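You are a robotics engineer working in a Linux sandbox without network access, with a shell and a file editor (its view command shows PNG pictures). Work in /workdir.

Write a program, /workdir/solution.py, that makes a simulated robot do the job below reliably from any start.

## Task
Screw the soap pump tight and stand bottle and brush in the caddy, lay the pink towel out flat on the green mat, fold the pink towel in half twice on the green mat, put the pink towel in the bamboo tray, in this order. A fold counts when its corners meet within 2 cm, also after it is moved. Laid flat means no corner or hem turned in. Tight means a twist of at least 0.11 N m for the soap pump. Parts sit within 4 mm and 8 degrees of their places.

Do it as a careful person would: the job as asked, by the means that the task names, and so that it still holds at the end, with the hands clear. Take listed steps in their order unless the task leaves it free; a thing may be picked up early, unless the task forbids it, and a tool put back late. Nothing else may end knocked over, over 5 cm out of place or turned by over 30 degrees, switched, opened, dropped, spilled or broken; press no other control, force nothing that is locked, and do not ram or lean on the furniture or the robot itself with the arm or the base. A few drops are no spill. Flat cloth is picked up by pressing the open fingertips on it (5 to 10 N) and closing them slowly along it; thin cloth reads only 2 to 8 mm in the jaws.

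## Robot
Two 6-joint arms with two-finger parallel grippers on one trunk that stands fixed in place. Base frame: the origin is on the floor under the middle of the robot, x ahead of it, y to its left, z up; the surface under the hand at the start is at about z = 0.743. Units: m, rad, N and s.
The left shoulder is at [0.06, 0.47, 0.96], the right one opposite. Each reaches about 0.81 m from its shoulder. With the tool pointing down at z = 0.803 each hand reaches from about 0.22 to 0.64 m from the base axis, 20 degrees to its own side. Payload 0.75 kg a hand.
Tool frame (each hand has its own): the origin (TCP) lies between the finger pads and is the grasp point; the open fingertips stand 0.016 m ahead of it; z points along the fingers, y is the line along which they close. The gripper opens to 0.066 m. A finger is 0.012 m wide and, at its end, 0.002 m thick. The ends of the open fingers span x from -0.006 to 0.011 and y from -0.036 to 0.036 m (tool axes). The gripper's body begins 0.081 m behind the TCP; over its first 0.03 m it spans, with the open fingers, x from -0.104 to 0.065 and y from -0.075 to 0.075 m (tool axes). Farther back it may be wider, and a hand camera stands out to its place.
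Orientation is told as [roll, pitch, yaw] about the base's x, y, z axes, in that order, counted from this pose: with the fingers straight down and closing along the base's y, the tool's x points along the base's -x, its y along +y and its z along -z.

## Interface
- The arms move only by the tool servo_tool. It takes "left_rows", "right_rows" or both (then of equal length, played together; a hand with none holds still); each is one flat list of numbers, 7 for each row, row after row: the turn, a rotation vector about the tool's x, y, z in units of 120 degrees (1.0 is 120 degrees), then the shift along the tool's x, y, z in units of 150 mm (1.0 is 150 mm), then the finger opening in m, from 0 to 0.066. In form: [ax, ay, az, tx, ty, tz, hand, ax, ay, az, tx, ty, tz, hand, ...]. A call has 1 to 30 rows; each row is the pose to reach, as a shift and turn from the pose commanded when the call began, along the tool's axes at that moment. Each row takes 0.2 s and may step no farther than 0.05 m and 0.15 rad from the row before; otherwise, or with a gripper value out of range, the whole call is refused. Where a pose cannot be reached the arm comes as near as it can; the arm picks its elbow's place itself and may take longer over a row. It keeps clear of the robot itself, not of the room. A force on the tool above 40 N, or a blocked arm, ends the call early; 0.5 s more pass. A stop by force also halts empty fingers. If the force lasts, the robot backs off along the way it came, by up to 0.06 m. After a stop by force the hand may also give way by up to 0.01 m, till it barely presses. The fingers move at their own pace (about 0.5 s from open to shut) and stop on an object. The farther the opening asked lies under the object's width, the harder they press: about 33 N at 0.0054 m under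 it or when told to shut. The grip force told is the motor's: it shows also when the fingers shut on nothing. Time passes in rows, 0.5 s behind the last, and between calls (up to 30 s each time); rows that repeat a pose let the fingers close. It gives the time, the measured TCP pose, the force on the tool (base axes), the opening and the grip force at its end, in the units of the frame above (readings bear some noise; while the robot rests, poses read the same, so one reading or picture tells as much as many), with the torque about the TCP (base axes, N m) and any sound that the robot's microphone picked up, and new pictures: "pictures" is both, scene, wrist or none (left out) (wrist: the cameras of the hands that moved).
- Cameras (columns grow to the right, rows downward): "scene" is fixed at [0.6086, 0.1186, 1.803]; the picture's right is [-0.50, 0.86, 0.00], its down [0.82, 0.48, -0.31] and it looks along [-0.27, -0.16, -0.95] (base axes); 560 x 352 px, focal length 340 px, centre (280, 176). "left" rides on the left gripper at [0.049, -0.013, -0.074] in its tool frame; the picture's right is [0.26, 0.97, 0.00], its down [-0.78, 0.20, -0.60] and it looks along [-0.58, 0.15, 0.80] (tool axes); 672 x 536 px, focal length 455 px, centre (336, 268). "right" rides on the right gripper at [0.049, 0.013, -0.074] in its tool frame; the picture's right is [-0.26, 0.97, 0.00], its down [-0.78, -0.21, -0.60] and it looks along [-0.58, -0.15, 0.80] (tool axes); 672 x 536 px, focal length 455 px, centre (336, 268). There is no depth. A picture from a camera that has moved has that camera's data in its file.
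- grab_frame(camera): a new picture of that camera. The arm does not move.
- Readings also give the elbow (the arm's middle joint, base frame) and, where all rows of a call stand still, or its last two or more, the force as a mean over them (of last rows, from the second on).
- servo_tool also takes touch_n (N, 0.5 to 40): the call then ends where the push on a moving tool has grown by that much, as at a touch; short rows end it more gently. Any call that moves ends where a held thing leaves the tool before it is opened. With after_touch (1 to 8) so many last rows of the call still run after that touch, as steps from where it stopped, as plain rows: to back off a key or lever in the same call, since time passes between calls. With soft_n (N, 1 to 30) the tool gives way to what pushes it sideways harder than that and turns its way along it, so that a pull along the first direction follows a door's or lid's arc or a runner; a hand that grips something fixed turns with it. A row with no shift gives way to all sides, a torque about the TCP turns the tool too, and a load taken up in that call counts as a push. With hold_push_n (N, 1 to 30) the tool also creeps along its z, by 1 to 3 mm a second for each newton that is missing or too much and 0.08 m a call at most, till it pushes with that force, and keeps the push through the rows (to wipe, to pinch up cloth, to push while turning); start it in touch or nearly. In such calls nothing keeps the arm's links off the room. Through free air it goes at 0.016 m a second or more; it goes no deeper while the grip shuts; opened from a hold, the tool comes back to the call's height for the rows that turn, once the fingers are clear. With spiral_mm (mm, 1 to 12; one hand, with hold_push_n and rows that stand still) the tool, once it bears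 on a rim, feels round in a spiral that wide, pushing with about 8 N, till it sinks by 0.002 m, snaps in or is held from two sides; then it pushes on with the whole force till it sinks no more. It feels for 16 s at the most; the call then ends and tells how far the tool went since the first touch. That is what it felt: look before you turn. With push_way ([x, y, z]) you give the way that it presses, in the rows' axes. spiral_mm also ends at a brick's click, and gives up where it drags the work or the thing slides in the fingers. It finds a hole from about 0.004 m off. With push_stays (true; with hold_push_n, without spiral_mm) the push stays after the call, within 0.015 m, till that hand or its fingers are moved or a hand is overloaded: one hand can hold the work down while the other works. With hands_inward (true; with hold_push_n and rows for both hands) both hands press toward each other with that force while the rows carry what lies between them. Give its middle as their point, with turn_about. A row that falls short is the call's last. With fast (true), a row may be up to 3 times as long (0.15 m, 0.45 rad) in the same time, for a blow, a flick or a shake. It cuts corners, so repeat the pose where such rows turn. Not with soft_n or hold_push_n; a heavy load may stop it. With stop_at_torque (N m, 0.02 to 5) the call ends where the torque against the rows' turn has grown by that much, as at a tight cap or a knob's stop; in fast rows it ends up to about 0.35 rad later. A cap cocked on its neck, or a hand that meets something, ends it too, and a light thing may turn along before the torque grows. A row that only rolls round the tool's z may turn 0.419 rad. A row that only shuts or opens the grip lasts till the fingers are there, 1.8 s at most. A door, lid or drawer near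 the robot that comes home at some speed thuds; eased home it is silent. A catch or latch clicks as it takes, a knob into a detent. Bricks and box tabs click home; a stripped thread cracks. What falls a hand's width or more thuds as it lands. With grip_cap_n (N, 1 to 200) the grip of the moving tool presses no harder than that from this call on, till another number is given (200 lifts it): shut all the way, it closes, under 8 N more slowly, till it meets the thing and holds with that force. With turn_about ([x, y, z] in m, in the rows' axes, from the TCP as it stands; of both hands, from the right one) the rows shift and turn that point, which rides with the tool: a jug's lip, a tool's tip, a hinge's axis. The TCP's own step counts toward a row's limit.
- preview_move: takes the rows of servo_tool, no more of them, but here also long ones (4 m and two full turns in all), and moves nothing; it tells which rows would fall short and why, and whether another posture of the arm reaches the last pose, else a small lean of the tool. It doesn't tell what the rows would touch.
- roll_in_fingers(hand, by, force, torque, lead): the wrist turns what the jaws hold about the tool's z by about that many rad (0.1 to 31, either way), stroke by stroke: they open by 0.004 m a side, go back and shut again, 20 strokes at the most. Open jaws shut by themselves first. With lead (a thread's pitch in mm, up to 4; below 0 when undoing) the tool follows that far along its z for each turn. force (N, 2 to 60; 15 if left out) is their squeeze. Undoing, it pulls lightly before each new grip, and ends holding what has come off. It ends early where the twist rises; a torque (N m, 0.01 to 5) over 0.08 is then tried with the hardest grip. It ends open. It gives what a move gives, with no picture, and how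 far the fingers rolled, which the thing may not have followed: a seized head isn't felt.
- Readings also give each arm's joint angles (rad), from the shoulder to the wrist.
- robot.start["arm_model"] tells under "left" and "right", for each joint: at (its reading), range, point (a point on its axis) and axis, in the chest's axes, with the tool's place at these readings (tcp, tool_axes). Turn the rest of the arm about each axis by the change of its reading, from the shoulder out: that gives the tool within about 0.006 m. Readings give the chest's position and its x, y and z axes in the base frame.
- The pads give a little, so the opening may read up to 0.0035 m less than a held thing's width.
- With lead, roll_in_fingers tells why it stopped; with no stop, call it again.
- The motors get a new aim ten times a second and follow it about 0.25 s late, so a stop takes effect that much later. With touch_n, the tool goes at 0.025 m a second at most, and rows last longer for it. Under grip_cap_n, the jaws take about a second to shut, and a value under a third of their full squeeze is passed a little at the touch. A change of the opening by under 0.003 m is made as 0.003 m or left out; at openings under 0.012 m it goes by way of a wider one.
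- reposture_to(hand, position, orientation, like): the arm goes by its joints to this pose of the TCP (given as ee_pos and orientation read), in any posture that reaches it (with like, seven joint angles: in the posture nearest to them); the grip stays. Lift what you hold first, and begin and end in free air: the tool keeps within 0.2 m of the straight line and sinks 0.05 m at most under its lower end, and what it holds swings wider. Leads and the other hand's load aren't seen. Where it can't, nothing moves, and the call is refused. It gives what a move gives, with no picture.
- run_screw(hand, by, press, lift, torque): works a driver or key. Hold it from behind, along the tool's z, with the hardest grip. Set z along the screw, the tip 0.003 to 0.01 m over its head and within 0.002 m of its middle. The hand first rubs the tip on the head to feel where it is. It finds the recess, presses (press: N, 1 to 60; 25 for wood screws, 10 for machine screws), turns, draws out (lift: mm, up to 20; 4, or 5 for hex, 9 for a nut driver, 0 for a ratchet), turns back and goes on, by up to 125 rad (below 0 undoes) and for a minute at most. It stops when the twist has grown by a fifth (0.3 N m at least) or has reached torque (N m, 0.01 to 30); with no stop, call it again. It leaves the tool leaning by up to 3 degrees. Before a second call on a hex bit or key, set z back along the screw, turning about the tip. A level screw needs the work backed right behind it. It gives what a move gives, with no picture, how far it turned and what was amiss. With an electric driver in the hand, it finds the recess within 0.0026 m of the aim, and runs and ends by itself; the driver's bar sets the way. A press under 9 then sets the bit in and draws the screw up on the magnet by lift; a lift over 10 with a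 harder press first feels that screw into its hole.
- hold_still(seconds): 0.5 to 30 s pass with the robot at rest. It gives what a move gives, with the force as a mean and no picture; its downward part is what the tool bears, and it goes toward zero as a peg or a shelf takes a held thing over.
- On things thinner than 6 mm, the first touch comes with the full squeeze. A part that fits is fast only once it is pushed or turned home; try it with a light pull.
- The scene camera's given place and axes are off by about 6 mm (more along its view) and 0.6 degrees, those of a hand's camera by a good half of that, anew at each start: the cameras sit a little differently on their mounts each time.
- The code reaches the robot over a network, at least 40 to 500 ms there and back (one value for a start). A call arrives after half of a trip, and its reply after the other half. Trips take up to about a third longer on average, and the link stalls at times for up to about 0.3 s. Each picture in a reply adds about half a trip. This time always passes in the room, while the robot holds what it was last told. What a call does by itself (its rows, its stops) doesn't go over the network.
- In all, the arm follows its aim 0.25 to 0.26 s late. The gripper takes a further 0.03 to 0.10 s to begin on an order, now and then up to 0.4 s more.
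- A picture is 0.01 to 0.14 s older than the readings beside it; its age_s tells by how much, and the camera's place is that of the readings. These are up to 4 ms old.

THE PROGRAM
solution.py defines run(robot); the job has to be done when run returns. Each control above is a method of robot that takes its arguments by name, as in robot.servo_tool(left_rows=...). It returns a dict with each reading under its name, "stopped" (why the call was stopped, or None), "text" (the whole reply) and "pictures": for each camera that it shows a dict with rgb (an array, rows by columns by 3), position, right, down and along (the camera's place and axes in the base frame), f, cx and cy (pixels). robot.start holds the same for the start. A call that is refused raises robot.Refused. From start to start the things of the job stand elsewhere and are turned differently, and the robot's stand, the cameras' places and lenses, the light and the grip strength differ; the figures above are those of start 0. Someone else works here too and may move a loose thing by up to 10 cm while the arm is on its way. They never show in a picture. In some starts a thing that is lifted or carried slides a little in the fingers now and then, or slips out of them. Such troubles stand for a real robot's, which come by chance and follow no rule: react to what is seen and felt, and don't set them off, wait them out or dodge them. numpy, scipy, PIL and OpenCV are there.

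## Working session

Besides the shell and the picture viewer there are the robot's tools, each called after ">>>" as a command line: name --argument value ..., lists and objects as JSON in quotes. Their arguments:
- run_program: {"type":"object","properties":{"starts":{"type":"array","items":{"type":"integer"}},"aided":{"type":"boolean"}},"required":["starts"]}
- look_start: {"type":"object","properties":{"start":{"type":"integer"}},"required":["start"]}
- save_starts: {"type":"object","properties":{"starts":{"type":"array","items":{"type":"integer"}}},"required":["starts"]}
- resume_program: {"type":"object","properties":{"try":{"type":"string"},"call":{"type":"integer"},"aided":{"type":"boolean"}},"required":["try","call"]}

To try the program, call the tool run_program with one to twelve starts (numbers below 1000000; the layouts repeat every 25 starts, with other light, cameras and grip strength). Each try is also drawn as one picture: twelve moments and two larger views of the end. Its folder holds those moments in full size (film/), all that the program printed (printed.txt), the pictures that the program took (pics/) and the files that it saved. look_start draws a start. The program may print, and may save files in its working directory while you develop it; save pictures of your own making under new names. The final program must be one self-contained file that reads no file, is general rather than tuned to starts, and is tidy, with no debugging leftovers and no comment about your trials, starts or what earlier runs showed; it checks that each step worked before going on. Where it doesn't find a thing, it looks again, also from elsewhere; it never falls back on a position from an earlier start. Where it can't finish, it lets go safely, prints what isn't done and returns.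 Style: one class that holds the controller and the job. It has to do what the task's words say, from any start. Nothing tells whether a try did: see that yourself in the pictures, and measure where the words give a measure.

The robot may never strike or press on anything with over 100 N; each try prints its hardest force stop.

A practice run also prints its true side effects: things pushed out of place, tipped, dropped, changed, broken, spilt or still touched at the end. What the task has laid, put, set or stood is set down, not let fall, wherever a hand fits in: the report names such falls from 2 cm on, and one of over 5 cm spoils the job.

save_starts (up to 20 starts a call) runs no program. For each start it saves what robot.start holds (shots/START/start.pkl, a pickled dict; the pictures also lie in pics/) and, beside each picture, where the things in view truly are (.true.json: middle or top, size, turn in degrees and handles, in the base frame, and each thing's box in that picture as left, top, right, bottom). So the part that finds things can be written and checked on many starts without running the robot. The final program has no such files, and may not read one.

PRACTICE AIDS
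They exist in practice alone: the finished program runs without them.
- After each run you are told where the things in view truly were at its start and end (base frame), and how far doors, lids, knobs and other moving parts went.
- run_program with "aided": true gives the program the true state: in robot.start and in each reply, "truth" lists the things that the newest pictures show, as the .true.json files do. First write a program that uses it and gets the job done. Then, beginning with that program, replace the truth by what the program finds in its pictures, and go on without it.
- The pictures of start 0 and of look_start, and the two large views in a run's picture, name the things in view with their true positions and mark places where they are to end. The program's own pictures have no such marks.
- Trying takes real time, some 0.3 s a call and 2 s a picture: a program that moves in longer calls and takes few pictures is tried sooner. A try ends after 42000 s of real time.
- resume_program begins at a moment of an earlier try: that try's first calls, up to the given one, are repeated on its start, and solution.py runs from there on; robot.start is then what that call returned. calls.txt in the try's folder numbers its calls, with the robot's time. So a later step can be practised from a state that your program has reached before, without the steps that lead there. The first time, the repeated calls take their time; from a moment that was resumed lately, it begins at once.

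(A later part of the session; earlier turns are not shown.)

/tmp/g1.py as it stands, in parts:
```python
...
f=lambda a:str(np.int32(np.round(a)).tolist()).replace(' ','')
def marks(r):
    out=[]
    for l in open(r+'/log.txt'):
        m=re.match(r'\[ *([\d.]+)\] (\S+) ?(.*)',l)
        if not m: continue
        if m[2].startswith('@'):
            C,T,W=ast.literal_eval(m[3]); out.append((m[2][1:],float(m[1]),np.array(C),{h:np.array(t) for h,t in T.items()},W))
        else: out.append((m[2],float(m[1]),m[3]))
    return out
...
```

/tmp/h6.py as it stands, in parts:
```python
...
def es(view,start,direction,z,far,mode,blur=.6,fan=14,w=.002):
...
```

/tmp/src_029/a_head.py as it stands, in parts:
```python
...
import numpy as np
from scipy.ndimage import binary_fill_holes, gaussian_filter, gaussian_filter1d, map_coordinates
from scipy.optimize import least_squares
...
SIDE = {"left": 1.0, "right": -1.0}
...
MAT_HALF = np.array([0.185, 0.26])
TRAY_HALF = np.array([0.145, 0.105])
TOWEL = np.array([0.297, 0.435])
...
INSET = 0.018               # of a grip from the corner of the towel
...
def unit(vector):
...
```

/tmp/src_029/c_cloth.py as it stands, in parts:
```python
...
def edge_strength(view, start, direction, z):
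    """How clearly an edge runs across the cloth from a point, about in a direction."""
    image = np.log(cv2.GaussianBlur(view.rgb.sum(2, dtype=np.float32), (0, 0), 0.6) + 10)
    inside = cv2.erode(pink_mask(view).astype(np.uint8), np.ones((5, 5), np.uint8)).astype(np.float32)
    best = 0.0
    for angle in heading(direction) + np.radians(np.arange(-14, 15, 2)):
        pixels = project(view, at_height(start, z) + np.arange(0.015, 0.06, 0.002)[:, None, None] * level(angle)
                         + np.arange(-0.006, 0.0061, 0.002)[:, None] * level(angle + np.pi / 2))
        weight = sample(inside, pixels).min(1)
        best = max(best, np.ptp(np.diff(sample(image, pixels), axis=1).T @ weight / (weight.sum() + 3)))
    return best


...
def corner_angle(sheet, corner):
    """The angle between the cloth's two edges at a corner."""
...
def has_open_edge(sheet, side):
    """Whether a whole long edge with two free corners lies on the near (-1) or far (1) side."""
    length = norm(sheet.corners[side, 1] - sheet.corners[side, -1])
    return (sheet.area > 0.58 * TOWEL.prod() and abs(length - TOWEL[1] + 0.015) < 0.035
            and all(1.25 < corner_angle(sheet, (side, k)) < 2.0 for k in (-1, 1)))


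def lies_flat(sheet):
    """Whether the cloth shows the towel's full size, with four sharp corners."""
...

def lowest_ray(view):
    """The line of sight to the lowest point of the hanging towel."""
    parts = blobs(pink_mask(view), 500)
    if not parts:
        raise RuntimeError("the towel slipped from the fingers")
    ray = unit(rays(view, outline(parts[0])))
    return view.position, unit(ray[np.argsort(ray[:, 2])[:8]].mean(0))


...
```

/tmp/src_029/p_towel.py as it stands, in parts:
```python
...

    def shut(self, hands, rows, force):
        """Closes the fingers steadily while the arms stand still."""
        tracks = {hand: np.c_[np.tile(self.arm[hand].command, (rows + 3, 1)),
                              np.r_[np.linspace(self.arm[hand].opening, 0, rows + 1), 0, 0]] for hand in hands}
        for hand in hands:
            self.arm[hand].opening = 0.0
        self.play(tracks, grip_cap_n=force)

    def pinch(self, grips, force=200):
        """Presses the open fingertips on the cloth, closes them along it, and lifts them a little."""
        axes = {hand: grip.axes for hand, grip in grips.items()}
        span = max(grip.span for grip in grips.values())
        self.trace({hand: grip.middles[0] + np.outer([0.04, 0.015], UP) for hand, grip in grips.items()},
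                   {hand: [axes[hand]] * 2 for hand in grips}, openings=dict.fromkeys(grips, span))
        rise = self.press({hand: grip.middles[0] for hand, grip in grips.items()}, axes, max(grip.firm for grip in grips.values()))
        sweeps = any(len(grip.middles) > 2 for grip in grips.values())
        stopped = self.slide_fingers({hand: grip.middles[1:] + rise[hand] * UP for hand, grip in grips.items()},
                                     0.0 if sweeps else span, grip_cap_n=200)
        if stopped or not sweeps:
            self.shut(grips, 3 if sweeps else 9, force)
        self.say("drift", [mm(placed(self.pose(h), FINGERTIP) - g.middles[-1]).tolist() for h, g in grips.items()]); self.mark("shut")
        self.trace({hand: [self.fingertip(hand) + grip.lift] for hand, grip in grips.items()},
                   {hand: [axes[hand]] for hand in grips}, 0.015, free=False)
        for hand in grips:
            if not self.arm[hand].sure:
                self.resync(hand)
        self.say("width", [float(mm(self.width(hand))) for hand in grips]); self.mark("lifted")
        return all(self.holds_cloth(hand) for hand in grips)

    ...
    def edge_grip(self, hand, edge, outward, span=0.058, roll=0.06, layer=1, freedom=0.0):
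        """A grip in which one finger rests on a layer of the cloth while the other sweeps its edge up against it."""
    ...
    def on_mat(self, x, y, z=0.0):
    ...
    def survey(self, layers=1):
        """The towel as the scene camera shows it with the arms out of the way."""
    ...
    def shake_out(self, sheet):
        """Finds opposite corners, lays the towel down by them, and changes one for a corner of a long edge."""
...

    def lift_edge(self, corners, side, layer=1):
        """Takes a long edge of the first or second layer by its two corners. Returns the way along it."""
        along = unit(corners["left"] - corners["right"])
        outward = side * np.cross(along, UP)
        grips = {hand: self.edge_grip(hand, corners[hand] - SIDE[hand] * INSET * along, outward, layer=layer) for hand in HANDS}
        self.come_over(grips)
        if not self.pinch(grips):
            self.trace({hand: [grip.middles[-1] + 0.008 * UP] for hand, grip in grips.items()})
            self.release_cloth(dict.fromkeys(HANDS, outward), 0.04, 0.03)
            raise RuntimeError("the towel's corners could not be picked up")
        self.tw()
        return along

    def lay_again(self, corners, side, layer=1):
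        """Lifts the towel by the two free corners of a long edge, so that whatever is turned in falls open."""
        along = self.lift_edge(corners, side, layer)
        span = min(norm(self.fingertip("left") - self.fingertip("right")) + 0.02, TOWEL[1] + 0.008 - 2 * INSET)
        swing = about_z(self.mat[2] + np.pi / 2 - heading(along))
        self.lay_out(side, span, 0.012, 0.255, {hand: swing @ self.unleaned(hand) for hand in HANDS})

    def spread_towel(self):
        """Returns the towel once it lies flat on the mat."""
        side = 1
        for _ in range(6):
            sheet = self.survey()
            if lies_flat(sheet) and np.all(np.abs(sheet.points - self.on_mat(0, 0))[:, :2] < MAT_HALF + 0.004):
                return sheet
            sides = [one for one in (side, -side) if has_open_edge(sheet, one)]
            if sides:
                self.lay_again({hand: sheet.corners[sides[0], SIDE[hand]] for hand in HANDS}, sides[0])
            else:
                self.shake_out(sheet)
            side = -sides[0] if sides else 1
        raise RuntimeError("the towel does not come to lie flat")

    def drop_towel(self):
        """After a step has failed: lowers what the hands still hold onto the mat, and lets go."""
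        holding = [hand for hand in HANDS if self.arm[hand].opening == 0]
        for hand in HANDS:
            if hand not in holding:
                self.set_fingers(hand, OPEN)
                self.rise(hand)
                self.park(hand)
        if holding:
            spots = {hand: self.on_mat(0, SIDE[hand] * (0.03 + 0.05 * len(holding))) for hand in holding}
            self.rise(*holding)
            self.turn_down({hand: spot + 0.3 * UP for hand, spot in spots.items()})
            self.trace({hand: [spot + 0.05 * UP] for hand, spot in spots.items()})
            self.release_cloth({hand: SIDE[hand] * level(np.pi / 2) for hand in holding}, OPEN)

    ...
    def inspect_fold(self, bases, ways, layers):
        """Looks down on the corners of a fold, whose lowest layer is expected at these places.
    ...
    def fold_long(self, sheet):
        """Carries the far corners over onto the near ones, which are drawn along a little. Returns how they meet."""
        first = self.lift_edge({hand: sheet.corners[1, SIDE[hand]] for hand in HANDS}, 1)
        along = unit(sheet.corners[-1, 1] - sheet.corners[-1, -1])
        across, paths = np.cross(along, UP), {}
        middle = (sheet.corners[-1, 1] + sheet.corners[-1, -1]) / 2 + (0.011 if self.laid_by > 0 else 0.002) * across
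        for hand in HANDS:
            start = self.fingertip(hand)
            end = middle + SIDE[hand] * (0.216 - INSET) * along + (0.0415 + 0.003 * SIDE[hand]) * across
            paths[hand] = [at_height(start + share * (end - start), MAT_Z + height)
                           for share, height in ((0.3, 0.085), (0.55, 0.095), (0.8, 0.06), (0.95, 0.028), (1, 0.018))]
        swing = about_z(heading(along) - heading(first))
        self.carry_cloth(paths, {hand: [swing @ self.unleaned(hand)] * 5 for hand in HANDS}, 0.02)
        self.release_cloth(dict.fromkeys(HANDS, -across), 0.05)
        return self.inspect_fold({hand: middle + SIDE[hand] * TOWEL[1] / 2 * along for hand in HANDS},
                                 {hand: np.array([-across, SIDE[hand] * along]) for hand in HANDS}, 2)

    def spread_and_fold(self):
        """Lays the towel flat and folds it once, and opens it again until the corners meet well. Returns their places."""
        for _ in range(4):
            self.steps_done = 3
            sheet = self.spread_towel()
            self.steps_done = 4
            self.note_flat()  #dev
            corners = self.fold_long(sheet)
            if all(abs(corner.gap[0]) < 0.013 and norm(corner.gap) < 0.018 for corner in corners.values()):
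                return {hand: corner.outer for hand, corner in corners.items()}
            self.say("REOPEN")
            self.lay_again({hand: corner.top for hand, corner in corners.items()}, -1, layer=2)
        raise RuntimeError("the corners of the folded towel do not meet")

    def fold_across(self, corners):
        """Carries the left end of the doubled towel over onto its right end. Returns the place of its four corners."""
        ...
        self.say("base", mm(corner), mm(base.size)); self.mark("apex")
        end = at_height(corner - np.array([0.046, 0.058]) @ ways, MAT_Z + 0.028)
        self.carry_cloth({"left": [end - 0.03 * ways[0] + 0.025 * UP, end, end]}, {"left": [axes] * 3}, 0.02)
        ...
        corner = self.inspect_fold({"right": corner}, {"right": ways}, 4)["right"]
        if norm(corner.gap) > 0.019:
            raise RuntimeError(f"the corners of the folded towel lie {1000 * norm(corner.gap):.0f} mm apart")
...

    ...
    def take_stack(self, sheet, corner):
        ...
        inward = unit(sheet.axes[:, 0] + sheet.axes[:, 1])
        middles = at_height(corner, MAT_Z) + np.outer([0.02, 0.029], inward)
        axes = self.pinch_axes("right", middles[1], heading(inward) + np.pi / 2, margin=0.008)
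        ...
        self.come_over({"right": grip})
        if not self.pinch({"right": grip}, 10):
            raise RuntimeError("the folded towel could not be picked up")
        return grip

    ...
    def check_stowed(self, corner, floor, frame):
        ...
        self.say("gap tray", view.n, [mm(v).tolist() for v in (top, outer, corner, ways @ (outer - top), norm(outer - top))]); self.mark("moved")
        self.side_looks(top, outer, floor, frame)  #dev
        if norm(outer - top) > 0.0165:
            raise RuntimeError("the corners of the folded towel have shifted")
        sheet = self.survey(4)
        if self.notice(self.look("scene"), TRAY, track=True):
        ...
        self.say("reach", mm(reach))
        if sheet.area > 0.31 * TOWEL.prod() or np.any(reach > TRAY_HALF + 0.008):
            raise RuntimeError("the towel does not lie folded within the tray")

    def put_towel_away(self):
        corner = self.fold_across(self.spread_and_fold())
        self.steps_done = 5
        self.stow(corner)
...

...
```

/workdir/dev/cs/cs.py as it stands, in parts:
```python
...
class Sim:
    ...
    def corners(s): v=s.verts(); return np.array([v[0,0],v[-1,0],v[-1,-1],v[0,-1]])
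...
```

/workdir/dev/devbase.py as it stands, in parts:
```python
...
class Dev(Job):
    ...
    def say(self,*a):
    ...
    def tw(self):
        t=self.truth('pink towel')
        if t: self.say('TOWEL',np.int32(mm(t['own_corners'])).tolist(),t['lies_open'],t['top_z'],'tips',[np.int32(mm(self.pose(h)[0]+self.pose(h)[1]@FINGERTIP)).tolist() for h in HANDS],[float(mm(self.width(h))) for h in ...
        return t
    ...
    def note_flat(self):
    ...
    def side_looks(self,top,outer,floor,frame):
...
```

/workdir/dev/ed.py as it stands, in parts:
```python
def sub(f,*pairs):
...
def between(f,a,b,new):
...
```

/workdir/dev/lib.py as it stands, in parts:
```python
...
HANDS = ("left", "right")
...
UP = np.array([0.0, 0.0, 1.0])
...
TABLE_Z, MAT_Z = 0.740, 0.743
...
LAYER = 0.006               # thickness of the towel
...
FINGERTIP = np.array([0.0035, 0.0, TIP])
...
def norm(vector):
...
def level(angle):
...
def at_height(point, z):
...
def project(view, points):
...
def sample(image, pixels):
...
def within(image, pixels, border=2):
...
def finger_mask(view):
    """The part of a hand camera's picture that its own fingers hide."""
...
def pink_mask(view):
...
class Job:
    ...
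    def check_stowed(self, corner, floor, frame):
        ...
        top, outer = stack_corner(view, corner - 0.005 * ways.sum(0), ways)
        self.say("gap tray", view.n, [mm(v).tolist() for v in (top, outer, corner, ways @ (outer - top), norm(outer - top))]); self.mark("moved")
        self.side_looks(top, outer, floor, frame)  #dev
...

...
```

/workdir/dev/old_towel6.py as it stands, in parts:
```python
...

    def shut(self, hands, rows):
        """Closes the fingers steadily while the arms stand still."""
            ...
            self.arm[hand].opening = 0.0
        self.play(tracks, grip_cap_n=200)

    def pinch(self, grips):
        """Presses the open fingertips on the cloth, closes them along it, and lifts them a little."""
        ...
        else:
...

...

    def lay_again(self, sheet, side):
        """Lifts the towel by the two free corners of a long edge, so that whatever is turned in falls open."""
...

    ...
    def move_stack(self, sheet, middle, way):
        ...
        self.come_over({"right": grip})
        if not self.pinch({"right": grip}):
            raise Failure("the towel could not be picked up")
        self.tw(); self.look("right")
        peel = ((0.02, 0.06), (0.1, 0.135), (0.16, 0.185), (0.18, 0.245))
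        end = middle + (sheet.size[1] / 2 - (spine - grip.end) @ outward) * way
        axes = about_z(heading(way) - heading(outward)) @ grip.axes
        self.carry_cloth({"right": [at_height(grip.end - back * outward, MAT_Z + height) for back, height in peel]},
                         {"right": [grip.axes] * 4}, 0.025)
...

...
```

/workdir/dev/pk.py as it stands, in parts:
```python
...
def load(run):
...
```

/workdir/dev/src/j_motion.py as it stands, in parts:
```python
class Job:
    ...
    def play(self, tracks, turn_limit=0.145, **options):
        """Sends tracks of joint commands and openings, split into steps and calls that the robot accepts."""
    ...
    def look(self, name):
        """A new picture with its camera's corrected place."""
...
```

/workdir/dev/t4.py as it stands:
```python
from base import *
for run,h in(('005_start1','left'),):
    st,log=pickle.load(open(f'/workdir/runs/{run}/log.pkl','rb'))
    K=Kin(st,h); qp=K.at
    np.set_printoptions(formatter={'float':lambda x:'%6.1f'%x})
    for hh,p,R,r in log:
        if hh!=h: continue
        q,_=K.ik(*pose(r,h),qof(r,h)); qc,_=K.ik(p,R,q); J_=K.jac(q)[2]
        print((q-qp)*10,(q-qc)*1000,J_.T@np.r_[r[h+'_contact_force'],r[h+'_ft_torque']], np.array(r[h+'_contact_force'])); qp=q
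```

```bash
cd /workdir/dev; sed -i '/^for far in/,$d' /tmp/h6.py; cat >> /tmp/h6.py <<'E'
import glob
rows=[]
for (name,v,label,area),(tips,notch) in zip(D,G):
    vs=pickle.load(open('/workdir/runs/%s_start%s/views.pkl'%(name[:3],name[3:]),'rb')); taker=[w['name'] for w in vs[:v.n] if w['name']!='scene'][-1]
    r=[np.log(es(v,notch,notch-tips['right'],MAT_Z+LAYER,.06,m)/(1e-6+es(v,notch,notch-tips['left'],MAT_Z+LAYER,.06,m))+1e-6) for m in('old','m2')]
    rows.append((taker,label,round(r[0],2),round(r[1],2),name,v.n))
for t in HANDS:
    for l in HANDS: print('taker',t,'top',l,sorted((float(a),float(b)) for x,y,a,b,_,_ in rows if (x,y)==(t,l)))
E
timeout 560 python3 /tmp/h6.py
```

```text
taker left top left [(-1.8700000047683716, -1.4500000476837158), (-1.8600000143051147, -0.949999988079071), (-1.7300000190734863, -1.4299999475479126), (-1.5499999523162842, -1.4700000286102295), (-1.5099999904632568, -1.6100000143051147), (-1.440000057220459, -0.9700000286102295), (-0.9200000166893005, -1.0099999904632568), (-0.009999999776482582, 0.38999998569488525), (0.4699999988079071, 0.5699999928474426)]
taker left top right [(-2.490000009536743, -2.240000009536743), (-0.8600000143051147, -0.9399999976158142), (-0.4399999976158142, 0.2800000011920929), (-0.4000000059604645, 0.09000000357627869), (0.0, 0.6499999761581421), (0.05000000074505806, 1.3300000429153442), (0.09000000357627869, 0.7099999785423279), (0.4099999964237213, 0.7599999904632568), (0.699999988079071, 1.1799999475479126), (0.9700000286102295, 1.309999942779541), (1.0, 1.2000000476837158), (1.090000033378601, 1.809999942779541), (1.190000057220459, 1.340000033378601), (1.2000000476837158, 0.9900000095367432), (1.2000000476837158, 1.2799999713897705), (1.2300000190734863, 1.1699999570846558), (1.2699999809265137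, 1.6100000143051147), (1.309999942779541, 1.4199999570846558), (1.3200000524520874, 0.8999999761581421), (1.3300000429153442, 0.8100000023841858), (1.350000023841858, 1.0800000429153442), (1.350000023841858, 1.5199999809265137), (1.5, 1.4800000190734863), (1.5800000429153442, 1.1200000047683716), (1.590000033378601, 1.1299999952316284), (1.6100000143051147, 1.8300000429153442), (1.659999966621399, 2.190000057220459), (1.690000057220459, 0.8399999737739563), (1.690000057220459, 2.4000000953674316), (1.7000000476837158, 1.7200000286102295), (1.7799999713897705, 1.399999976158142), (1.7799999713897705, 1.7699999809265137), (1.8600000143051147, 1.7899999618530273), (1.8799999952316284, 2.0299999713897705), (2.0899999141693115, 1.9500000476837158)]
taker right top left [(-13.82, -13.82), (-1.559999942779541, -1.340000033378601), (-1.340000033378601, -0.7900000214576721), (-1.3200000524520874, -1.1299999952316284), (-1.2599999904632568, -1.0099999904632568), (-1.2300000190734863, -1.4800000190734863), (-0.8799999952316284, -0.2800000011920929), (-0.6499999761581421, -0.6399999856948853), (-0.30000001192092896, -1.090000033378601), (-0.10000000149011612, -0.10999999940395355)]
taker right top right [(-13.82, -13.82), (-0.28999999165534973, 0.550000011920929), (-0.23999999463558197, -1.840000033378601), (0.20999999344348907, 0.17000000178813934), (0.44999998807907104, 1.0199999809265137), (0.6499999761581421, 1.4199999570846558), (0.6899999976158142, 0.5099999904632568), (0.7099999785423279, 0.25), (0.75, 0.7799999713897705), (0.9700000286102295, 1.0), (1.149999976158142, 1.309999942779541), (1.149999976158142, 1.4199999570846558), (1.1699999570846558, 1.090000033378601), (1.2300000190734863, 1.090000033378601), (1.5199999809265137, 1.3600000143051147), (1.5199999809265137, 1.5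), (1.5399999618530273, 1.3700000047683716), (1.6200000047683716, 1.4900000095367432), (1.6200000047683716, 1.5399999618530273), (1.6299999952316284, 0.9599999785423279), (1.6399999856948853, 1.7699999809265137), (1.659999966621399, 1.6200000047683716), (1.659999966621399, 1.6799999475479126), (1.6699999570846558, 1.399999976158142), (1.6799999475479126, 1.7999999523162842), (1.7000000476837158, 1.8700000047683716), (1.7200000286102295, 1.7200000286102295), (1.7799999713897705, 1.1699999570846558), (1.7799999713897705, 1.5), (1.7899999618530273, 1.4900000095367432), (1.9900000095367432, 1.6799999475479126)]
```

```bash
cd /workdir/dev; cat > /tmp/h7.py <<'E'
import sys,glob; sys.path.insert(0,'/workdir/dev'); sys.path.insert(0,'/tmp')
from pk import *
from g1 import marks,f
import ast
out=[]
for r in sorted(glob.glob('/workdir/runs/025_*')):
    M=marks(r); vs=pickle.load(open(r+'/views.pkl','rb')); order=None; n=0
    for i,m in enumerate(M):
        if m[0]=='order': order=ast.literal_eval(m[2]); n=0
        if m[0]=='stack':
            n+=1
            if 'squeeze' not in m[2]: continue
            seq={}
            for x in M[i:]:
                if x[0] in('shut','lifted','hanging','moved') and x[0] not in seq: seq[x[0]]=x
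                if x[0] in('moved','RETRY'): break
            if 'moved' not in seq: continue
            C=seq['moved'][2]; D=np.linalg.norm(C[:,None,:2]-C[:,:2],axis=2).max()
            v=SimpleNamespace(**next(v for v in vs if v['name']=='right' and v['t']>=seq['lifted'][1]-.05)); v.rgb=cv2.imread(r+'/v/%03d_right.png'%v.n)[...,::-1].copy()
            tip=at_height(seq['shut'][3]['right']/1000,MAT_Z+.006); inward=level(np.pi/4); side=np.cross(inward,UP)
            pink=pink_mask(v).astype(np.float32); fm=finger_mask(v).astype(np.float32); res=[]
            for a,b in ((np.arange(-.012,.001,.002),np.arange(-.012,.0121,.002)),(np.arange(-.008,.009,.002),np.arange(-.016,.0161,.002)),(np.arange(-.016,-.003,.002),np.arange(-.012,.0121,.002))):
                px=project(v,tip+a[:,None,None]*inward+b[:,None]*side); res.append((round(float(sample(pink,px).mean()),2),round(float(sample(fm,px).mean()),2)))
            row=int(project(v.mount,FINGERTIP)[1]); 
            out.append((D>100,r[-3:],n,res,row,int(pink[:row].sum()),round(float(pink[:row-60].mean()),3),round(float(v.position[0]-tip[0]),2)))
for o in sorted(out): print(o)
E
python3 /tmp/h7.py
cat > /tmp/h8.py <<'E'
import sys,glob,ast; sys.path.insert(0,'/workdir/dev'); sys.path.insert(0,'/tmp')
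from pk import *
from g1 import marks,f
def crease(view,top,ways):
    steps=np.arange(0.02,0.1,0.001)
    pixels=project(view,top-steps[:,None,None]*ways[0]-steps[:,None]*ways[1])
    shade=np.log(sample(view.rgb.sum(2,dtype=np.float32),pixels)+10)
    ok=(sample(cv2.erode(pink_mask(view).astype(np.uint8),np.ones((1,1),np.uint8)).astype(np.float32),pixels)>.5)
    hid=sample(finger_mask(view).astype(np.float32),pixels)>0
    hid=cv2.dilate((hid|~within(view.rgb,pixels)).astype(np.uint8),np.ones((7,7),np.uint8))>0
    g=np.hypot(gaussian_filter(shade,1,order=(0,1)),gaussian_filter(shade,1,order=(1,0)))
    return [int(((g>t)&~hid).sum()) for t in(.02,.03,.05)],round(float(hid.mean()),2),shade
ims=[]
for r in sorted(glob.glob('/workdir/runs/027_*')+glob.glob('/workdir/runs/029_*')):
    vs=pickle.load(open(r+'/views.pkl','rb')); L=open(r+'/log.txt').read().split('\n')
    for i,l in enumerate(L):
        if 'gap tray' in l or ('gap right' in l and any('] FOLD2' in x for x in L[i:i+4])):
            n=int(l.split('gap ')[1].split()[1]); top=np.array(ast.literal_eval(l[l.index('[['):])[0])/1000
            v=SimpleNamespace(**vs[n]); v.rgb=cv2.imread(r+'/v/%03d_right.png'%n)[...,::-1].copy()
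            C=np.array([t for t in vs[n+1]['truth'] if t['name']=='pink towel'][0]['own_corners']); D=norm(C[:,None,:2]-C[:,:2]).max()
            ways=np.array([[1,0,0],[0,-1,0.]]) if 'tray' in l else np.array([[0,-1,0],[-1,0,0.]])
            c=crease(v,top,ways); print(r[-3:],'tray' if 'tray' in l else 'mat ',int(D*1000),c[:2])
E
python3 /tmp/h8.py
```

```text
(np.False_, '101', 2, [(0.02, 0.0), (0.17, 0.0), (0.0, 0.0)], 183, 4165, 0.007, -0.03)
(np.False_, '101', 3, [(0.0, 0.0), (0.0, 0.0), (0.0, 0.0)], 183, 1363, 0.0, -0.03)
(np.False_, '102', 2, [(0.4, 0.0), (0.46, 0.01), (0.26, 0.0)], 205, 9066, 0.033, -0.04)
(np.False_, '102', 3, [(0.0, 0.0), (0.0, 0.0), (0.0, 0.0)], 205, 605, 0.0, -0.03)
(np.False_, '102', 4, [(0.35, 0.0), (0.33, 0.01), (0.37, 0.0)], 205, 15445, 0.098, -0.04)
(np.False_, '103', 1, [(0.03, 0.0), (0.12, 0.0), (0.0, 0.0)], 205, 2145, 0.001, -0.04)
(np.False_, '103', 2, [(0.96, 0.0), (0.65, 0.17), (0.98, 0.0)], 205, 19045, 0.136, -0.05)
(np.False_, '104', 1, [(0.01, 0.0), (0.13, 0.15), (0.0, 0.0)], 207, 1250, 0.0, -0.04)
(np.False_, '104', 2, [(0.77, 0.0), (0.62, 0.07), (0.77, 0.0)], 207, 11953, 0.063, -0.04)
(np.False_, '104', 4, [(0.34, 0.0), (0.42, 0.04), (0.19, 0.0)], 207, 4828, 0.01, -0.04)
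(np.False_, '119', 1, [(0.0, 0.0), (0.06, 0.0), (0.0, 0.0)], 188, 1713, 0.0, -0.04)
(np.False_, '119', 2, [(0.43, 0.0), (0.53, 0.02), (0.27, 0.0)], 188, 9505, 0.038, -0.03)
(np.False_, '119', 4, [(0.11, 0.0), (0.17, 0.06), (0.02, 0.0)], 188, 2023, 0.002, -0.04)
(np.False_, '120', 1, [(0.0, 0.0), (0.01, 0.0), (0.0, 0.0)], 203, 2322, 0.0, -0.04)
(np.False_, '120', 2, [(0.28, 0.0), (0.4, 0.07), (0.14, 0.0)], 203, 4133, 0.003, -0.04)
(np.False_, '120', 4, [(0.1, 0.0), (0.21, 0.05), (0.0, 0.0)], 203, 2649, 0.001, -0.04)
(np.False_, '121', 2, [(0.0, 0.0), (0.07, 0.0), (0.0, 0.0)], 188, 2616, 0.002, -0.04)
(np.False_, '122', 2, [(0.06, 0.0), (0.23, 0.0), (0.0, 0.0)], 205, 3223, 0.002, -0.04)
(np.False_, '122', 3, [(0.03, 0.0), (0.15, 0.0), (0.0, 0.0)], 205, 2764, 0.001, -0.04)
(np.False_, '122', 4, [(0.01, 0.0), (0.11, 0.0), (0.0, 0.0)], 205, 4902, 0.008, -0.04)
(np.False_, '123', 1, [(0.0, 0.0), (0.12, 0.0), (0.0, 0.0)], 190, 3186, 0.0, -0.04)
(np.False_, '123', 2, [(0.0, 0.0), (0.05, 0.0), (0.0, 0.0)], 190, 2307, 0.0, -0.03)
(np.False_, '123', 3, [(0.0, 0.0), (0.16, 0.02), (0.0, 0.0)], 190, 3445, 0.003, -0.04)
(np.False_, '124', 1, [(0.46, 0.0), (0.46, 0.19), (0.27, 0.0)], 186, 6282, 0.023, -0.03)
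(np.False_, '124', 2, [(0.22, 0.0), (0.37, 0.0), (0.12, 0.0)], 186, 9255, 0.039, -0.03)
(np.False_, '124', 4, [(0.8, 0.0), (0.64, 0.07), (0.7, 0.0)], 186, 12525, 0.081, -0.04)
(np.True_, '100', 1, [(1.0, 0.0), (1.0, 0.0), (1.0, 0.0)], 204, 54424, 0.327, -0.03)
(np.True_, '101', 1, [(1.0, 0.0), (0.9, 0.09), (0.99, 0.0)], 183, 25324, 0.192, -0.03)
(np.True_, '105', 1, [(0.76, 0.0), (0.86, 0.0), (0.58, 0.0)], 188, 23992, 0.159, -0.04)
(np.True_, '121', 1, [(0.85, 0.0), (0.88, 0.1), (0.68, 0.0)], 188, 24857, 0.133, -0.02)
(np.True_, '124', 1, [(0.84, 0.0), (0.83, 0.04), (0.74, 0.0)], 186, 32158, 0.205, -0.04)
213 mat  15 ([74, 0, 0], 0.0)
213 tray 4 ([30, 0, 0], 0.14)
215 mat  16 ([15, 0, 0], 0.0)
215 tray 23 ([29, 0, 0], 0.17)
215 mat  28 ([35, 4, 0], 0.0)
216 mat  22 ([41, 0, 0], 0.03)
216 tray 296 ([2557, 2073, 1529], 0.06)
216 mat  11 ([47, 0, 0], 0.03)
216 tray 17 ([52, 0, 0], 0.29)
217 mat  5 ([48, 6, 0], 0.01)
217 tray 18 ([31, 0, 0], 0.2)
218 mat  18 ([34, 0, 0], 0.0)
218 tray 18 ([61, 0, 0], 0.24)
220 mat  25 ([65, 0, 0], 0.0)
220 mat  13 ([29, 0, 0], 0.0)
220 tray 19 ([74, 0, 0], 0.01)
221 mat  15 ([68, 0, 0], 0.0)
221 tray 187 ([522, 45, 0], 0.06)
222 mat  21 ([9, 0, 0], 0.0)
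222 mat  8 ([55, 0, 0], 0.0)
222 tray 12 ([109, 0, 0], 0.03)
223 mat  16 ([12, 0, 0], 0.0)
223 tray 12 ([44, 0, 0], 0.09)
224 mat  21 ([36, 0, 0], 0.0)
401 mat  13 ([82, 1, 0], 0.0)
401 tray 437 ([2294, 1174, 476], 0.07)
401 mat  23 ([56, 0, 0], 0.0)
402 mat  13 ([24, 0, 0], 0.0)
402 tray 22 ([21, 0, 0], 0.16)
402 mat  14 ([56, 5, 0], 0.0)
402 tray 14 ([8, 0, 0], 0.08)
404 mat  21 ([36, 0, 0], 0.0)
405 mat  38 ([84, 0, 0], 0.08)
405 mat  14 ([128, 1, 0], 0.0)
405 tray 363 ([309, 80, 44], 0.38)
406 mat  38 ([7, 0, 0], 0.15)
406 mat  20 ([56, 0, 0], 0.01)
407 mat  13 ([71, 0, 0], 0.0)
407 tray 22 ([137, 0, 0], 0.1)
407 mat  20 ([63, 0, 0], 0.0)
408 mat  15 ([23, 0, 0], 0.0)
408 tray 204 ([1166, 982, 722], 0.14)
411 mat  28 ([7, 0, 0], 0.0)
411 mat  10 ([1, 0, 0], 0.0)
411 tray 10 ([19, 0, 0], 0.05)
```

```bash
cd /workdir/dev; cat > /tmp/h9.py <<'E'
import sys; sys.path.insert(0,'/tmp')
from g1 import *
rows=[]
for run in('025','027','029'):
  for r in sorted(glob.glob('/workdir/runs/%s_*'%run)):
    M=marks(r); order=None; n=0; kind='squeeze'
    for i,m in enumerate(M):
        if m[0]=='order': order=ast.literal_eval(m[2]); n=0
        if m[0]=='stack': kind=m[2]
        if m[0]=='before' and order:
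            n+=1; S={}
            for x in M[i:]:
                if x[0] in('moved',) and x[0] not in S: S[x[0]]=x
                if x[0] in('moved','RETRY'): break
            if 'moved' not in S or 'squeeze' not in kind: continue
            C=S['moved'][2][order]; tray=C[0,1]<-250; R=np.array([[0,1,0],[-1,0,0],[0,0,1.]]) if tray else np.eye(3)
            E=((C-C[0])@R.T)[:,:2]; D=np.linalg.norm(E[:,None]-E,axis=2).max()
            if D>60: continue
            rows.append((round(float(np.linalg.norm(E[3]-E.min(0)))),round(float(D)),r[-3:],n,f(E[1:])))
for r in sorted(rows): print(r)
E
python3 /tmp/h9.py
```

```text
(0, 19, '122', 4, '[[-9,-4],[-11,-12],[-13,-14]]')
(0, 32, '119', 4, '[[-18,6],[-17,-6],[-31,-7]]')
(0, 34, '102', 3, '[[-7,-15],[-13,-21],[-25,-23]]')
(0, 34, '124', 4, '[[0,0],[-2,-18],[-15,-30]]')
(0, 41, '102', 4, '[[-2,-20],[-9,-27],[-27,-31]]')
(1, 18, '122', 3, '[[-8,-7],[-10,-14],[-12,-13]]')
(1, 21, '101', 3, '[[-2,-11],[-4,-15],[-3,-21]]')
(2, 11, '119', 1, '[[-10,3],[-5,-3],[-11,-1]]')
(2, 15, '101', 2, '[[-4,-9],[-4,-11],[-2,-15]]')
(2, 26, '102', 2, '[[-2,-17],[-9,-19],[-20,-17]]')
(3, 16, '122', 2, '[[-11,-6],[-11,-11],[-13,-8]]')
(3, 17, '119', 2, '[[-11,7],[-5,-9],[-16,-6]]')
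(4, 4, '213', 1, '[[-1,1],[0,-2],[3,-1]]')
(5, 15, '124', 2, '[[1,4],[5,-7],[5,-10]]')
(6, 12, '222', 1, '[[7,6],[2,5],[-5,6]]')
(6, 27, '120', 4, '[[-6,3],[-20,-15],[-25,-9]]')
(7, 13, '124', 1, '[[2,9],[5,-3],[7,-3]]')
(7, 17, '121', 2, '[[11,-5],[3,-17],[-4,-10]]')
(7, 17, '216', 1, '[[3,-9],[-2,-17],[2,-11]]')
(8, 26, '123', 3, '[[1,-12],[1,-26],[-7,-18]]')
(10, 15, '402', 1, '[[2,3],[6,-11],[-4,-1]]')
(10, 18, '123', 2, '[[-4,-7],[-5,-17],[-11,-7]]')
(11, 17, '120', 2, '[[0,2],[-6,-14],[-3,-3]]')
(12, 12, '223', 1, '[[-8,5],[2,-2],[1,6]]')
(12, 18, '120', 1, '[[2,3],[-3,-14],[-4,-2]]')
(13, 10, '411', 1, '[[5,-2],[6,-8],[9,1]]')
(13, 19, '123', 1, '[[4,-10],[4,-19],[-2,-6]]')
(16, 20, '220', 1, '[[-14,3],[-12,2],[-12,16]]')
(17, 18, '218', 1, '[[13,-1],[10,-10],[17,-7]]')
(18, 18, '104', 4, '[[-5,-3],[-10,-11],[-2,5]]')
(18, 18, '217', 1, '[[3,7],[8,5],[16,9]]')
(21, 21, '103', 2, '[[-5,-13],[1,-5],[10,1]]')
(21, 21, '104', 2, '[[-3,4],[-8,-1],[6,14]]')
(22, 24, '215', 1, '[[9,-14],[11,-21],[16,-6]]')
(24, 22, '402', 1, '[[-12,1],[-3,-3],[9,9]]')
(26, 22, '407', 1, '[[-12,-6],[-2,-13],[9,2]]')
(26, 26, '104', 1, '[[1,0],[0,-8],[14,14]]')
(28, 28, '103', 1, '[[-8,-6],[-2,4],[11,15]]')
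```

```bash
cd /workdir/dev; cat > /tmp/e40.py <<'E'
import sys; sys.path.insert(0,'/workdir/dev')
from ed import *
f='src/p_towel.py'
sub(f,
('''    def lift_edge(self, corners, side, layer=1):
        """Takes a long edge of the first or second layer by its two corners. Returns the way along it."""
        along = unit(corners["left"] - corners["right"])
        outward = side * np.cross(along, UP)
        grips = {hand: self.edge_grip(hand, corners[hand] - SIDE[hand] * INSET * along, outward, layer=layer) for hand in HANDS}
''','''    def lift_edge(self, sheet, side):
        """Takes the near (-1) or far (1) long edge by its two corners. Returns the way along it."""
        along = unit(sheet.corners[side, 1] - sheet.corners[side, -1])
        outward = side * np.cross(along, UP)
        grips = {hand: self.edge_grip(hand, sheet.corners[side, SIDE[hand]] - SIDE[hand] * INSET * along, outward)
                 for hand in HANDS}
'''),
('''    def lay_again(self, corners, side, layer=1):''','''    def lay_again(self, sheet, side):'''),
('''        along = self.lift_edge(corners, side, layer)''','''        along = self.lift_edge(sheet, side)'''),
('''        first = self.lift_edge({hand: sheet.corners[1, SIDE[hand]] for hand in HANDS}, 1)''','''        first = self.lift_edge(sheet, 1)'''),
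('''        """Carries the far corners over onto the near ones, which are drawn along a little. Returns how they meet."""''',
 '''        """Carries the far corners over onto the near ones, which are drawn along a little. Returns their places.

        The upper layer ends a little short on the left, since the second fold lays it on the inside."""'''),
('''            end = middle + SIDE[hand] * (0.216 - INSET) * along + (0.0415 + 0.003 * SIDE[hand]) * across''',
 '''            end = middle + (SIDE[hand] * (0.2145 - INSET) - 0.0055) * along + (0.0415 + 0.003 * SIDE[hand]) * across'''),
('''        return self.inspect_fold({hand: middle + SIDE[hand] * TOWEL[1] / 2 * along for hand in HANDS},
                                 {hand: np.array([-across, SIDE[hand] * along]) for hand in HANDS}, 2)
''','''        corners = self.inspect_fold({hand: middle + SIDE[hand] * TOWEL[1] / 2 * along for hand in HANDS},
                                    {hand: np.array([-across, SIDE[hand] * along]) for hand in HANDS}, 2)
        if any(abs(corner.gap[0]) > 0.015 or norm(corner.gap) > 0.021 for corner in corners.values()):
            raise RuntimeError("the corners of the first fold do not meet")
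        return {hand: corner.outer for hand, corner in corners.items()}
'''),
('np.array([0.046, 0.058]) @ ways','np.array([0.043, 0.057]) @ ways'),
('if norm(corner.gap) > 0.019:','if norm(corner.gap) > 0.018:'),
('np.outer([0.02, 0.029], inward)','np.outer([0.02, self.depth], inward)'),
('''        if not self.pinch({"right": grip}, 10):
            raise RuntimeError("the folded towel could not be picked up")
''','''        if not self.pinch({"right": grip}):
            raise RuntimeError("the folded towel could not be picked up")
        view = self.look("right")
        self.say("beyond", view.n, pink_mask(view)[:int(project(view.mount, FINGERTIP)[1])].sum())
        if pink_mask(view)[:int(project(view.mount, FINGERTIP)[1])].sum() > 20000:
            raise RuntimeError("the lowest layer of the towel stayed on the mat")
'''),
('''    def shut(self, hands, rows, force):''','''    def shut(self, hands, rows):'''),
('''        self.play(tracks, grip_cap_n=force)''','''        self.play(tracks, grip_cap_n=200)'''),
('''    def pinch(self, grips, force=200):''','''    def pinch(self, grips):'''),
('''self.shut(grips, 3 if sweeps else 9, force)''','''self.shut(grips, 3 if sweeps else 9)'''),
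('''        self.side_looks(top, outer, floor, frame)  #dev
        if norm(outer - top) > 0.0165:
            raise RuntimeError("the corners of the folded towel have shifted")
''','''        self.say("creases", creased_share(view, top, ways))
        if norm(outer - top) > 0.0165 or creased_share(view, top, ways) > 0.045:
            raise RuntimeError("the layers of the folded towel have shifted")
'''),
('''        if sheet.area > 0.31 * TOWEL.prod() or np.any(reach > TRAY_HALF + 0.008):''',
 '''        if np.any(sheet.size > TOWEL[::-1] / 2 + 0.03) or np.any(reach > TRAY_HALF + 0.008):'''),
('''        corner = self.fold_across(self.spread_and_fold())
''','''        self.steps_done = 3
        sheet = self.spread_towel()
        self.steps_done = 4
        self.note_flat()  #dev
        corner = self.fold_across(self.fold_long(sheet))
'''),
)
between(f,'    def spread_and_fold(self):','    def fold_across(','')
between(f,'    def spread_towel(self):','    def drop_towel(','''    def spread_towel(self):
        """Returns the towel once it lies flat on the mat."""
        side, lifts_left = 1, 0
        for _ in range(10):
            sheet = self.survey()
            if lies_flat(sheet) and np.all(np.abs(sheet.points - self.on_mat(0, 0))[:, :2] < MAT_HALF + 0.004):
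                return sheet
            sides = [one for one in (side, -side) if has_open_edge(sheet, one)]
            if sides and lifts_left:
                self.lay_again(sheet, sides[0])
                side, lifts_left = -sides[0], lifts_left - 1
            else:
                self.shake_out(sheet)
                side, lifts_left = 1, 4
        raise RuntimeError("the towel does not come to lie flat")

''')
f='src/c_cloth.py'
sub(f,
('''        weight = sample(inside, pixels).min(1)
        best = max(best, np.ptp(np.diff(sample(image, pixels), axis=1).T @ weight / (weight.sum() + 3)))
''','''        bends = np.diff(sample(image, pixels), 2) * sample(inside, pixels).min(1, keepdims=True)
        best = max(best, np.abs(np.median(bends, 0)).max())
'''),
('np.radians(np.arange(-14, 15, 2))','np.radians(np.arange(-14, 15))'),
('np.arange(-0.006, 0.0061, 0.002)[:, None] * level(angle + np.pi / 2)','np.arange(-0.008, 0.0081, 0.002)[:, None] * level(angle + np.pi / 2)'),
('''    """Whether a whole long edge with two free corners lies on the near (-1) or far (1) side."""''',
 '''    """Whether a whole long edge with two free corners lies within reach on the near (-1) or far (1) side."""'''),
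('''            and all(1.25 < corner_angle(sheet, (side, k)) < 2.0 for k in (-1, 1)))''',
 '''            and all(1.25 < corner_angle(sheet, (side, k)) < 2.0 and sheet.corners[side, k][0] > 0.225 for k in (-1, 1)))'''),
('''def lowest_ray(view):''','''def creased_share(view, corner, ways):
    """How much of the top of the folded towel, inward from a corner, shows a hem or a sharp crease."""
    steps = np.arange(0.02, 0.1, 0.001)
    pixels = project(view, corner - steps[:, None, None] * ways[0] - steps[:, None] * ways[1])
    shade = np.log(sample(view.rgb.sum(2, dtype=np.float32), pixels) + 10)
    hidden = (sample(finger_mask(view).astype(np.float32), pixels) > 0) | ~within(view.rgb, pixels)
    return np.mean((gaussian_gradient_magnitude(shade, 1) > 0.02) & ~binary_dilation(hidden, iterations=4))


def lowest_ray(view):'''),
)
sub('src/a_head.py',('from scipy.ndimage import binary_fill_holes, gaussian_filter, gaussian_filter1d, map_coordinates',
'from scipy.ndimage import (binary_dilation, binary_fill_holes, gaussian_filter, gaussian_filter1d,\n                           gaussian_gradient_magnitude, map_coordinates)'))
E
python3 /tmp/e40.py; grep -n "retrying" src/*; grep -h "\] sheet" ../runs/029_*/log.txt ../runs/027_*/log.txt | grep -E "area 0.2[4-9]" | awk '{$1="";print}' | sed 's/np\..*//' | grep -E " -3[0-9][0-9]| -4[0-9][0-9]"; grep -h "RETRY.*cannot reach\|could not be picked up" ../runs/02[3-9]_*/log.txt | cut -c1-170 | awk '{$1="";print}' | sort | uniq -c | sort -rn | head -30
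```

```text
src/j_motion.py:14:        self.retrying = False
src/m_things.py:18:            pose = find(view, shape, self.mat, hidden, self.retrying)
src/p_towel.py:515:            self.retrying = attempt > 1
 sheet [ 371. -385.1 743. ] [216.3 157.1] area 0.248 [1.76 1.74 1.56 1.79] [
 sheet [ 363.1 -380.1 743. ] [219.9 166.6] area 0.254 [1.65 1.77 1.77 1.91] [
 sheet [ 356.8 -337.4 743. ] [215.4 160.7] area 0.251 [1.76 1.64 1.66 1.68] [
 sheet [ 346. -378.4 743. ] [254.4 160.6] area 0.252 [1.61 2.02 1.61 2.18] [
 sheet [ 354.6 -396.5 743. ] [208.7 175.8] area 0.256 [1.66 1.81 1.79 1.72] [
 sheet [ 366.2 -390. 743. ] [210.9 164.9] area 0.247 [1.74 1.79 1.57 1.8 ] [
 sheet [ 350. -385. 743.] [224.2 161.6] area 0.264 [1.84 1.8 1.64 1.83] [
 sheet [ 319.6 -320.5 743. ] [182. 318.2] area 0.255 [2.95 2.35 1.05 1.3 ] [
 sheet [ 318.1 -322.1 743. ] [182.6 319.4] area 0.258 [3. 2.32 1.07 1.32] [
 sheet [ 365. -381. 743.] [226.2 157.6] area 0.265 [1.73 1.74 1.74 1.74] [
 sheet [ 402.5 -335.1 743. ] [215.8 166.9] area 0.250 [1.69 1.74 1.8 1.8 ] [
 sheet [ 375.1 -383.8 743. ] [220.6 162.7] area 0.259 [1.8 1.77 1.57 1.87] [
 sheet [ 351. -384. 743.] [222.2 163.6] area 0.251 [1.94 1.9 1.51 1.74] [
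 sheet [ 340. -334.6 743. ] [218.7 172.9] area 0.264 [1.8 1.72 1.6 1.89] [
 sheet [ 354.6 -382.8 743. ] [218.2 163.6] area 0.261 [1.83 1.76 1.73 1.78] [
      6  RETRY the towel's corners could not be picked up
      5  RETRY RuntimeError('the right hand cannot reach [ 0.219 -0.223 0.743]') ['put_towel_away', 'put_towel_away', 'spread_and_fold', 'spread_towel', 'lay_again', 'lif
      2  RETRY RuntimeError('the right hand cannot reach [ 0.218 -0.224 0.743]') ['put_towel_away', 'put_towel_away', 'spread_and_fold', 'spread_towel', 'lay_again', 'lif
      2  RETRY RuntimeError("the towel's corners could not be picked up") ['put_towel_away', 'put_towel_away', 'spread_and_fold', 'spread_towel', 'lay_again', 'lift_edge']
      1  RETRY RuntimeError('the right hand cannot reach [ 0.216 -0.223 0.743]') ['put_towel_away', 'put_towel_away', 'spread_and_fold', 'spread_towel', 'lay_again', 'lif
      1  RETRY RuntimeError('the left hand cannot reach [0.343 0.148 0.743]') ['put_towel_away', 'put_towel_away', 'spread_and_fold', 'spread_towel', 'lay_again', 'lift_e
      1  RETRY RuntimeError('the left hand cannot reach [0.333 0.148 0.743]') ['put_towel_away', 'put_towel_away', 'spread_and_fold', 'spread_towel', 'lay_again', 'lift_e
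      1  RETRY RuntimeError('the left hand cannot reach [0.322 0.17 0.743]') ['put_towel_away', 'put_towel_away', 'spread_and_fold', 'spread_towel', 'lay_again', 'lift_e
      1  RETRY RuntimeError('the left hand cannot reach [0.321 0.153 0.743]') ['put_towel_away', 'put_towel_away', 'spread_and_fold', 'spread_towel', 'lay_again', 'lift_ed
      1  RETRY RuntimeError('the left hand cannot reach [0.32 0.174 0.743]') ['put_towel_away', 'put_towel_away', 'spread_and_fold', 'spread_towel', 'lay_again', 'lift_e
      1  RETRY RuntimeError('the left hand cannot reach [0.32 0.166 0.743]') ['put_towel_away', 'put_towel_away', 'spread_and_fold', 'spread_towel', 'lay_again', 'lift_ed
      1  RETRY RuntimeError('the left hand cannot reach [0.318 0.148 0.743]') ['put_towel_away', 'put_towel_away', 'spread_and_fold', 'spread_towel', 'lay_again', 'lift_e
      1  RETRY RuntimeError('the left hand cannot reach [0.317 0.155 0.743]') ['put_towel_away', 'put_towel_away', 'spread_and_fold', 'spread_towel', 'lay_again', 'lift_ed
      1  RETRY RuntimeError('the left hand cannot reach [0.314 0.166 0.743]') ['put_towel_away', 'put_towel_away', 'spread_and_fold', 'spread_towel', 'lay_again', 'lift_e
      1  RETRY RuntimeError('the left hand cannot reach [0.312 0.155 0.743]') ['put_towel_away', 'put_towel_away', 'spread_and_fold', 'spread_towel', 'lay_again', 'lift_ed
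      1  RETRY RuntimeError("the towel's corners could not be picked up") ['put_towel_away', 'spread_towel', 'lay_again', 'lift_edge']
      1  RETRY RuntimeError("the towel's corners could not be picked up") ['put_towel_away', 'put_towel_away', 'spread_and_fold', 'spread_towel', 'lay_again', 'lift_edge'
      1  RETRY RuntimeError("the towel's corners could not be picked up") ['put_towel_away', 'fold_long', 'fold_long', 'lift_edge']
```

```bash
cd /workdir/dev; cat /tmp/t3.py; cat /tmp/t4.py; cat mock.py
```

```text
import sys; sys.path.insert(0,'/workdir/dev')
from mock import *
Mock.resync=lambda s,h:None
Mock.side_looks=lambda s,top,*a:(s.watch("right",top,.22,.95,1.5),s.watch("right",top,.17,.85,2.7))
def mask(x,y,sx,sy,yaw=0):
    L=(GRID-[x,y,0])@about_z(yaw); return (abs(L[...,0])<sx/2)&(abs(L[...,1])<sy/2)
for k,mat in enumerate([(.38,-.005,0),(.43,.045,0),(.43,-.005,0),(.38,.045,0)]*3):
    j=Mock(mat); j.loud=k==int(sys.argv[1]); j.scene=None
    j.things={FILLED.name:(j.on_mat(-.08,.315,0.0),about_z(k))}
    j.notice=lambda *a,**k:True; j.things['tray']=(j.on_mat(-.01,-.39,-.003),np.eye(3))
    xc=mat[0]+np.clip(.4-mat[0],-.022,.022); yc=mat[1]-.01; yaw=[0,.1,-.1][k//4]
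    lib.stack_corner=lambda v,g,w:(g-.004*w[0]-.002*w[1],g+.005*w[0])
    try:
        cs=j.fold_long(sheet_of(mask(xc,yc,.297,.435,yaw))); j.lay_again({h:c.top for h,c in cs.items()},-1,2); corners={h:c.outer for h,c in cs.items()}; j.say('--- fold2')
        heap=mask(xc-.08,.045,.155,.22,yaw); base=mask(xc-.08,.045,.155,.22,yaw); lib.cloth_map=lambda v,z:(heap,~heap)
        c=j.fold_across(corners); j.say('--- stow')
        chk=j.check_stowed
        def check(c,fl,fr):
            heap[:]=mask(*fl[:2],.22,.16); chk(c,fl,fr)
        j.check_stowed=check; j.stow(c)
        print(k,round(j.t),'maxstep',[round(np.abs(np.diff(j.trail[h],axis=0)).max(),2) for h in HANDS])
    except RuntimeError as e:
        import traceback; print(k,e,[f.name for f in traceback.extract_tb(e.__traceback__)])
# toppled things, dry run
import sys,json,glob,time,traceback; sys.path.insert(0,'/workdir/dev')
exec(open('/tmp/t2.py').read().split('for st in range')[0])
def notice(s,v,sh,track=0):
    p=s.things[sh.name]
    if stands(p) and sh.waist: s.things[sh.name]=(at_height(p[0],ground_height(s.mat,p[0])),about_z(heading(p[1][:,0])))
    return True
M2.notice=notice
def close_on(s,sh,*a): s.w=sh.width if stands(s.things[sh.name]) else sh.waist[1]; s.o.append('%s %d/%d'%(sh.name[-4:],np.degrees(np.arccos(np.clip(-a[1][2,2],-1,1))),np.degrees(s.spin('left')))); return Mock.close_on(s,sh,*a)
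M2.close_on=close_on
rng=np.random.default_rng(0); bad=0
for st in range(25):
  T={t['name']:t for t in json.load(open(glob.glob(f'/workdir/shots/{st}/pics/*scene*.true.json')[0]))['things']}
  if any(n not in T for n in('soap pump','soap bottle','nail brush','stone caddy')): continue
  for sh in (BOTTLE,DISPENSER,BRUSH):
    j=M2((*T['green mat']['top'][:2],0)); j.loud=False; j.reading={'right_contact_force':0}; j.o=[]; j.n=0
    P=lambda n:at_height(T[n]['centre'],.74); cad=(P('stone caddy'),about_z(np.radians(T['stone caddy']['yaw']+90)))
    j.things={FILLED.name:cad} if sh is BRUSH else {'caddy':cad,'brush':(P('nail brush'),np.eye(3))}
    for _ in range(100):
        R=about_z(rng.uniform(0,6.28))@about_y(np.pi/2); foot=at_height((cad[0] if sh is BRUSH else P('soap bottle') if sh is BOTTLE else BOTTLE_SPOT)+rng.normal(0,.05,3),.74+lying_height(sh)+.003*(sh is DISPENSER))
        cols=j.columns(sh); pts=placed((foot,R),np.outer(np.linspace(0,2*sh.waist[0],5),UP))
        if (norm(pts[:,None,:2]-cols[:,:2])-cols[:,3]).min()>lying_height(sh)-.003 and pts[:,0].min()>.22: break
    j.things[sh.name]=(foot,R)
    try: j.set_upright(sh); print(st,sh.name[-5:],'ok t=%.0f'%j.t,j.o,'maxstep %.2f'%np.abs(np.diff(j.trail['left'],axis=0)).max())
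    except RuntimeError as e: bad+=1; print(st,sh.name[-5:],'FAIL',e,[f.name for f in traceback.extract_tb(e.__traceback__)][1:],j.o,foot,mm(foot-cad[0]))
print(bad)
"""kinematic dry run: perfect arms, no pictures"""
import sys,pickle; sys.path.insert(0,'/workdir/dev')
import lib; from lib import *
np.set_printoptions(precision=3,suppress=True,linewidth=170)
lib.mm=mm=lambda v: np.round(np.asarray(v)*1000,1)
class Mock(Job):
    def __init__(s,mat=(.38,-.005,0)):
        super().__init__(SimpleNamespace(start=pickle.load(open('/workdir/shots/0/start.pkl','rb')))); s.mat=np.array(mat); s.t=0; s.variant=0; s.loud=True
        for h in HANDS: s.arm[h].goal=PARK_POSTURE.copy(); s.arm[h].sure=True
        s.trail={h:[] for h in HANDS}
    def say(s,*a):
        if s.loud: print('[%.1f]'%s.t,*a)
    def tw(s): return {'own_corners':[s.on_mat(x,y-.02) for x in(-.14,.14) for y in (-.215,.215)]}
    def state(s,n): pass
    def mark(s,n): pass
    def joints(s,h): return s.arm[h].goal
    def pose(s,h): p,R=s.goal(h); return p+.005*UP,R
    def read_joints(s,h): return s.arm[h].goal
    def width(s,h): return max(s.arm[h].opening,.003)
    def play(s,tracks,**o): s.t+=.2*len(next(iter(tracks.values())))+.7
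    def follow(s,paths,openings=None,free=True,**o):
        n=max(map(len,paths.values())); s.t+=.2*n+.7
        for h,p in paths.items():
            p=np.array([s.arm[h].goal]+list(p)); s.trail[h]+=list(p); s.arm[h].goal=p[-1]
            if openings and h in openings: s.arm[h].opening=float(np.ravel(openings[h])[-1])
            P,R=s.goal(h); s.say(h,len(p)-1,'tip',mm(P+R@FINGERTIP),'lean %.0f'%np.degrees(np.arccos(-R[2,2])),'q',p[-1],'maxstep %.2f'%np.abs(np.diff(p,axis=0)).max())
    def look(s,name):
        s.t+=.4
        v=s.hand_view(name,s.joints(name)) if name!='scene' else SimpleNamespace(name=name)
        v.n=0; return v
```

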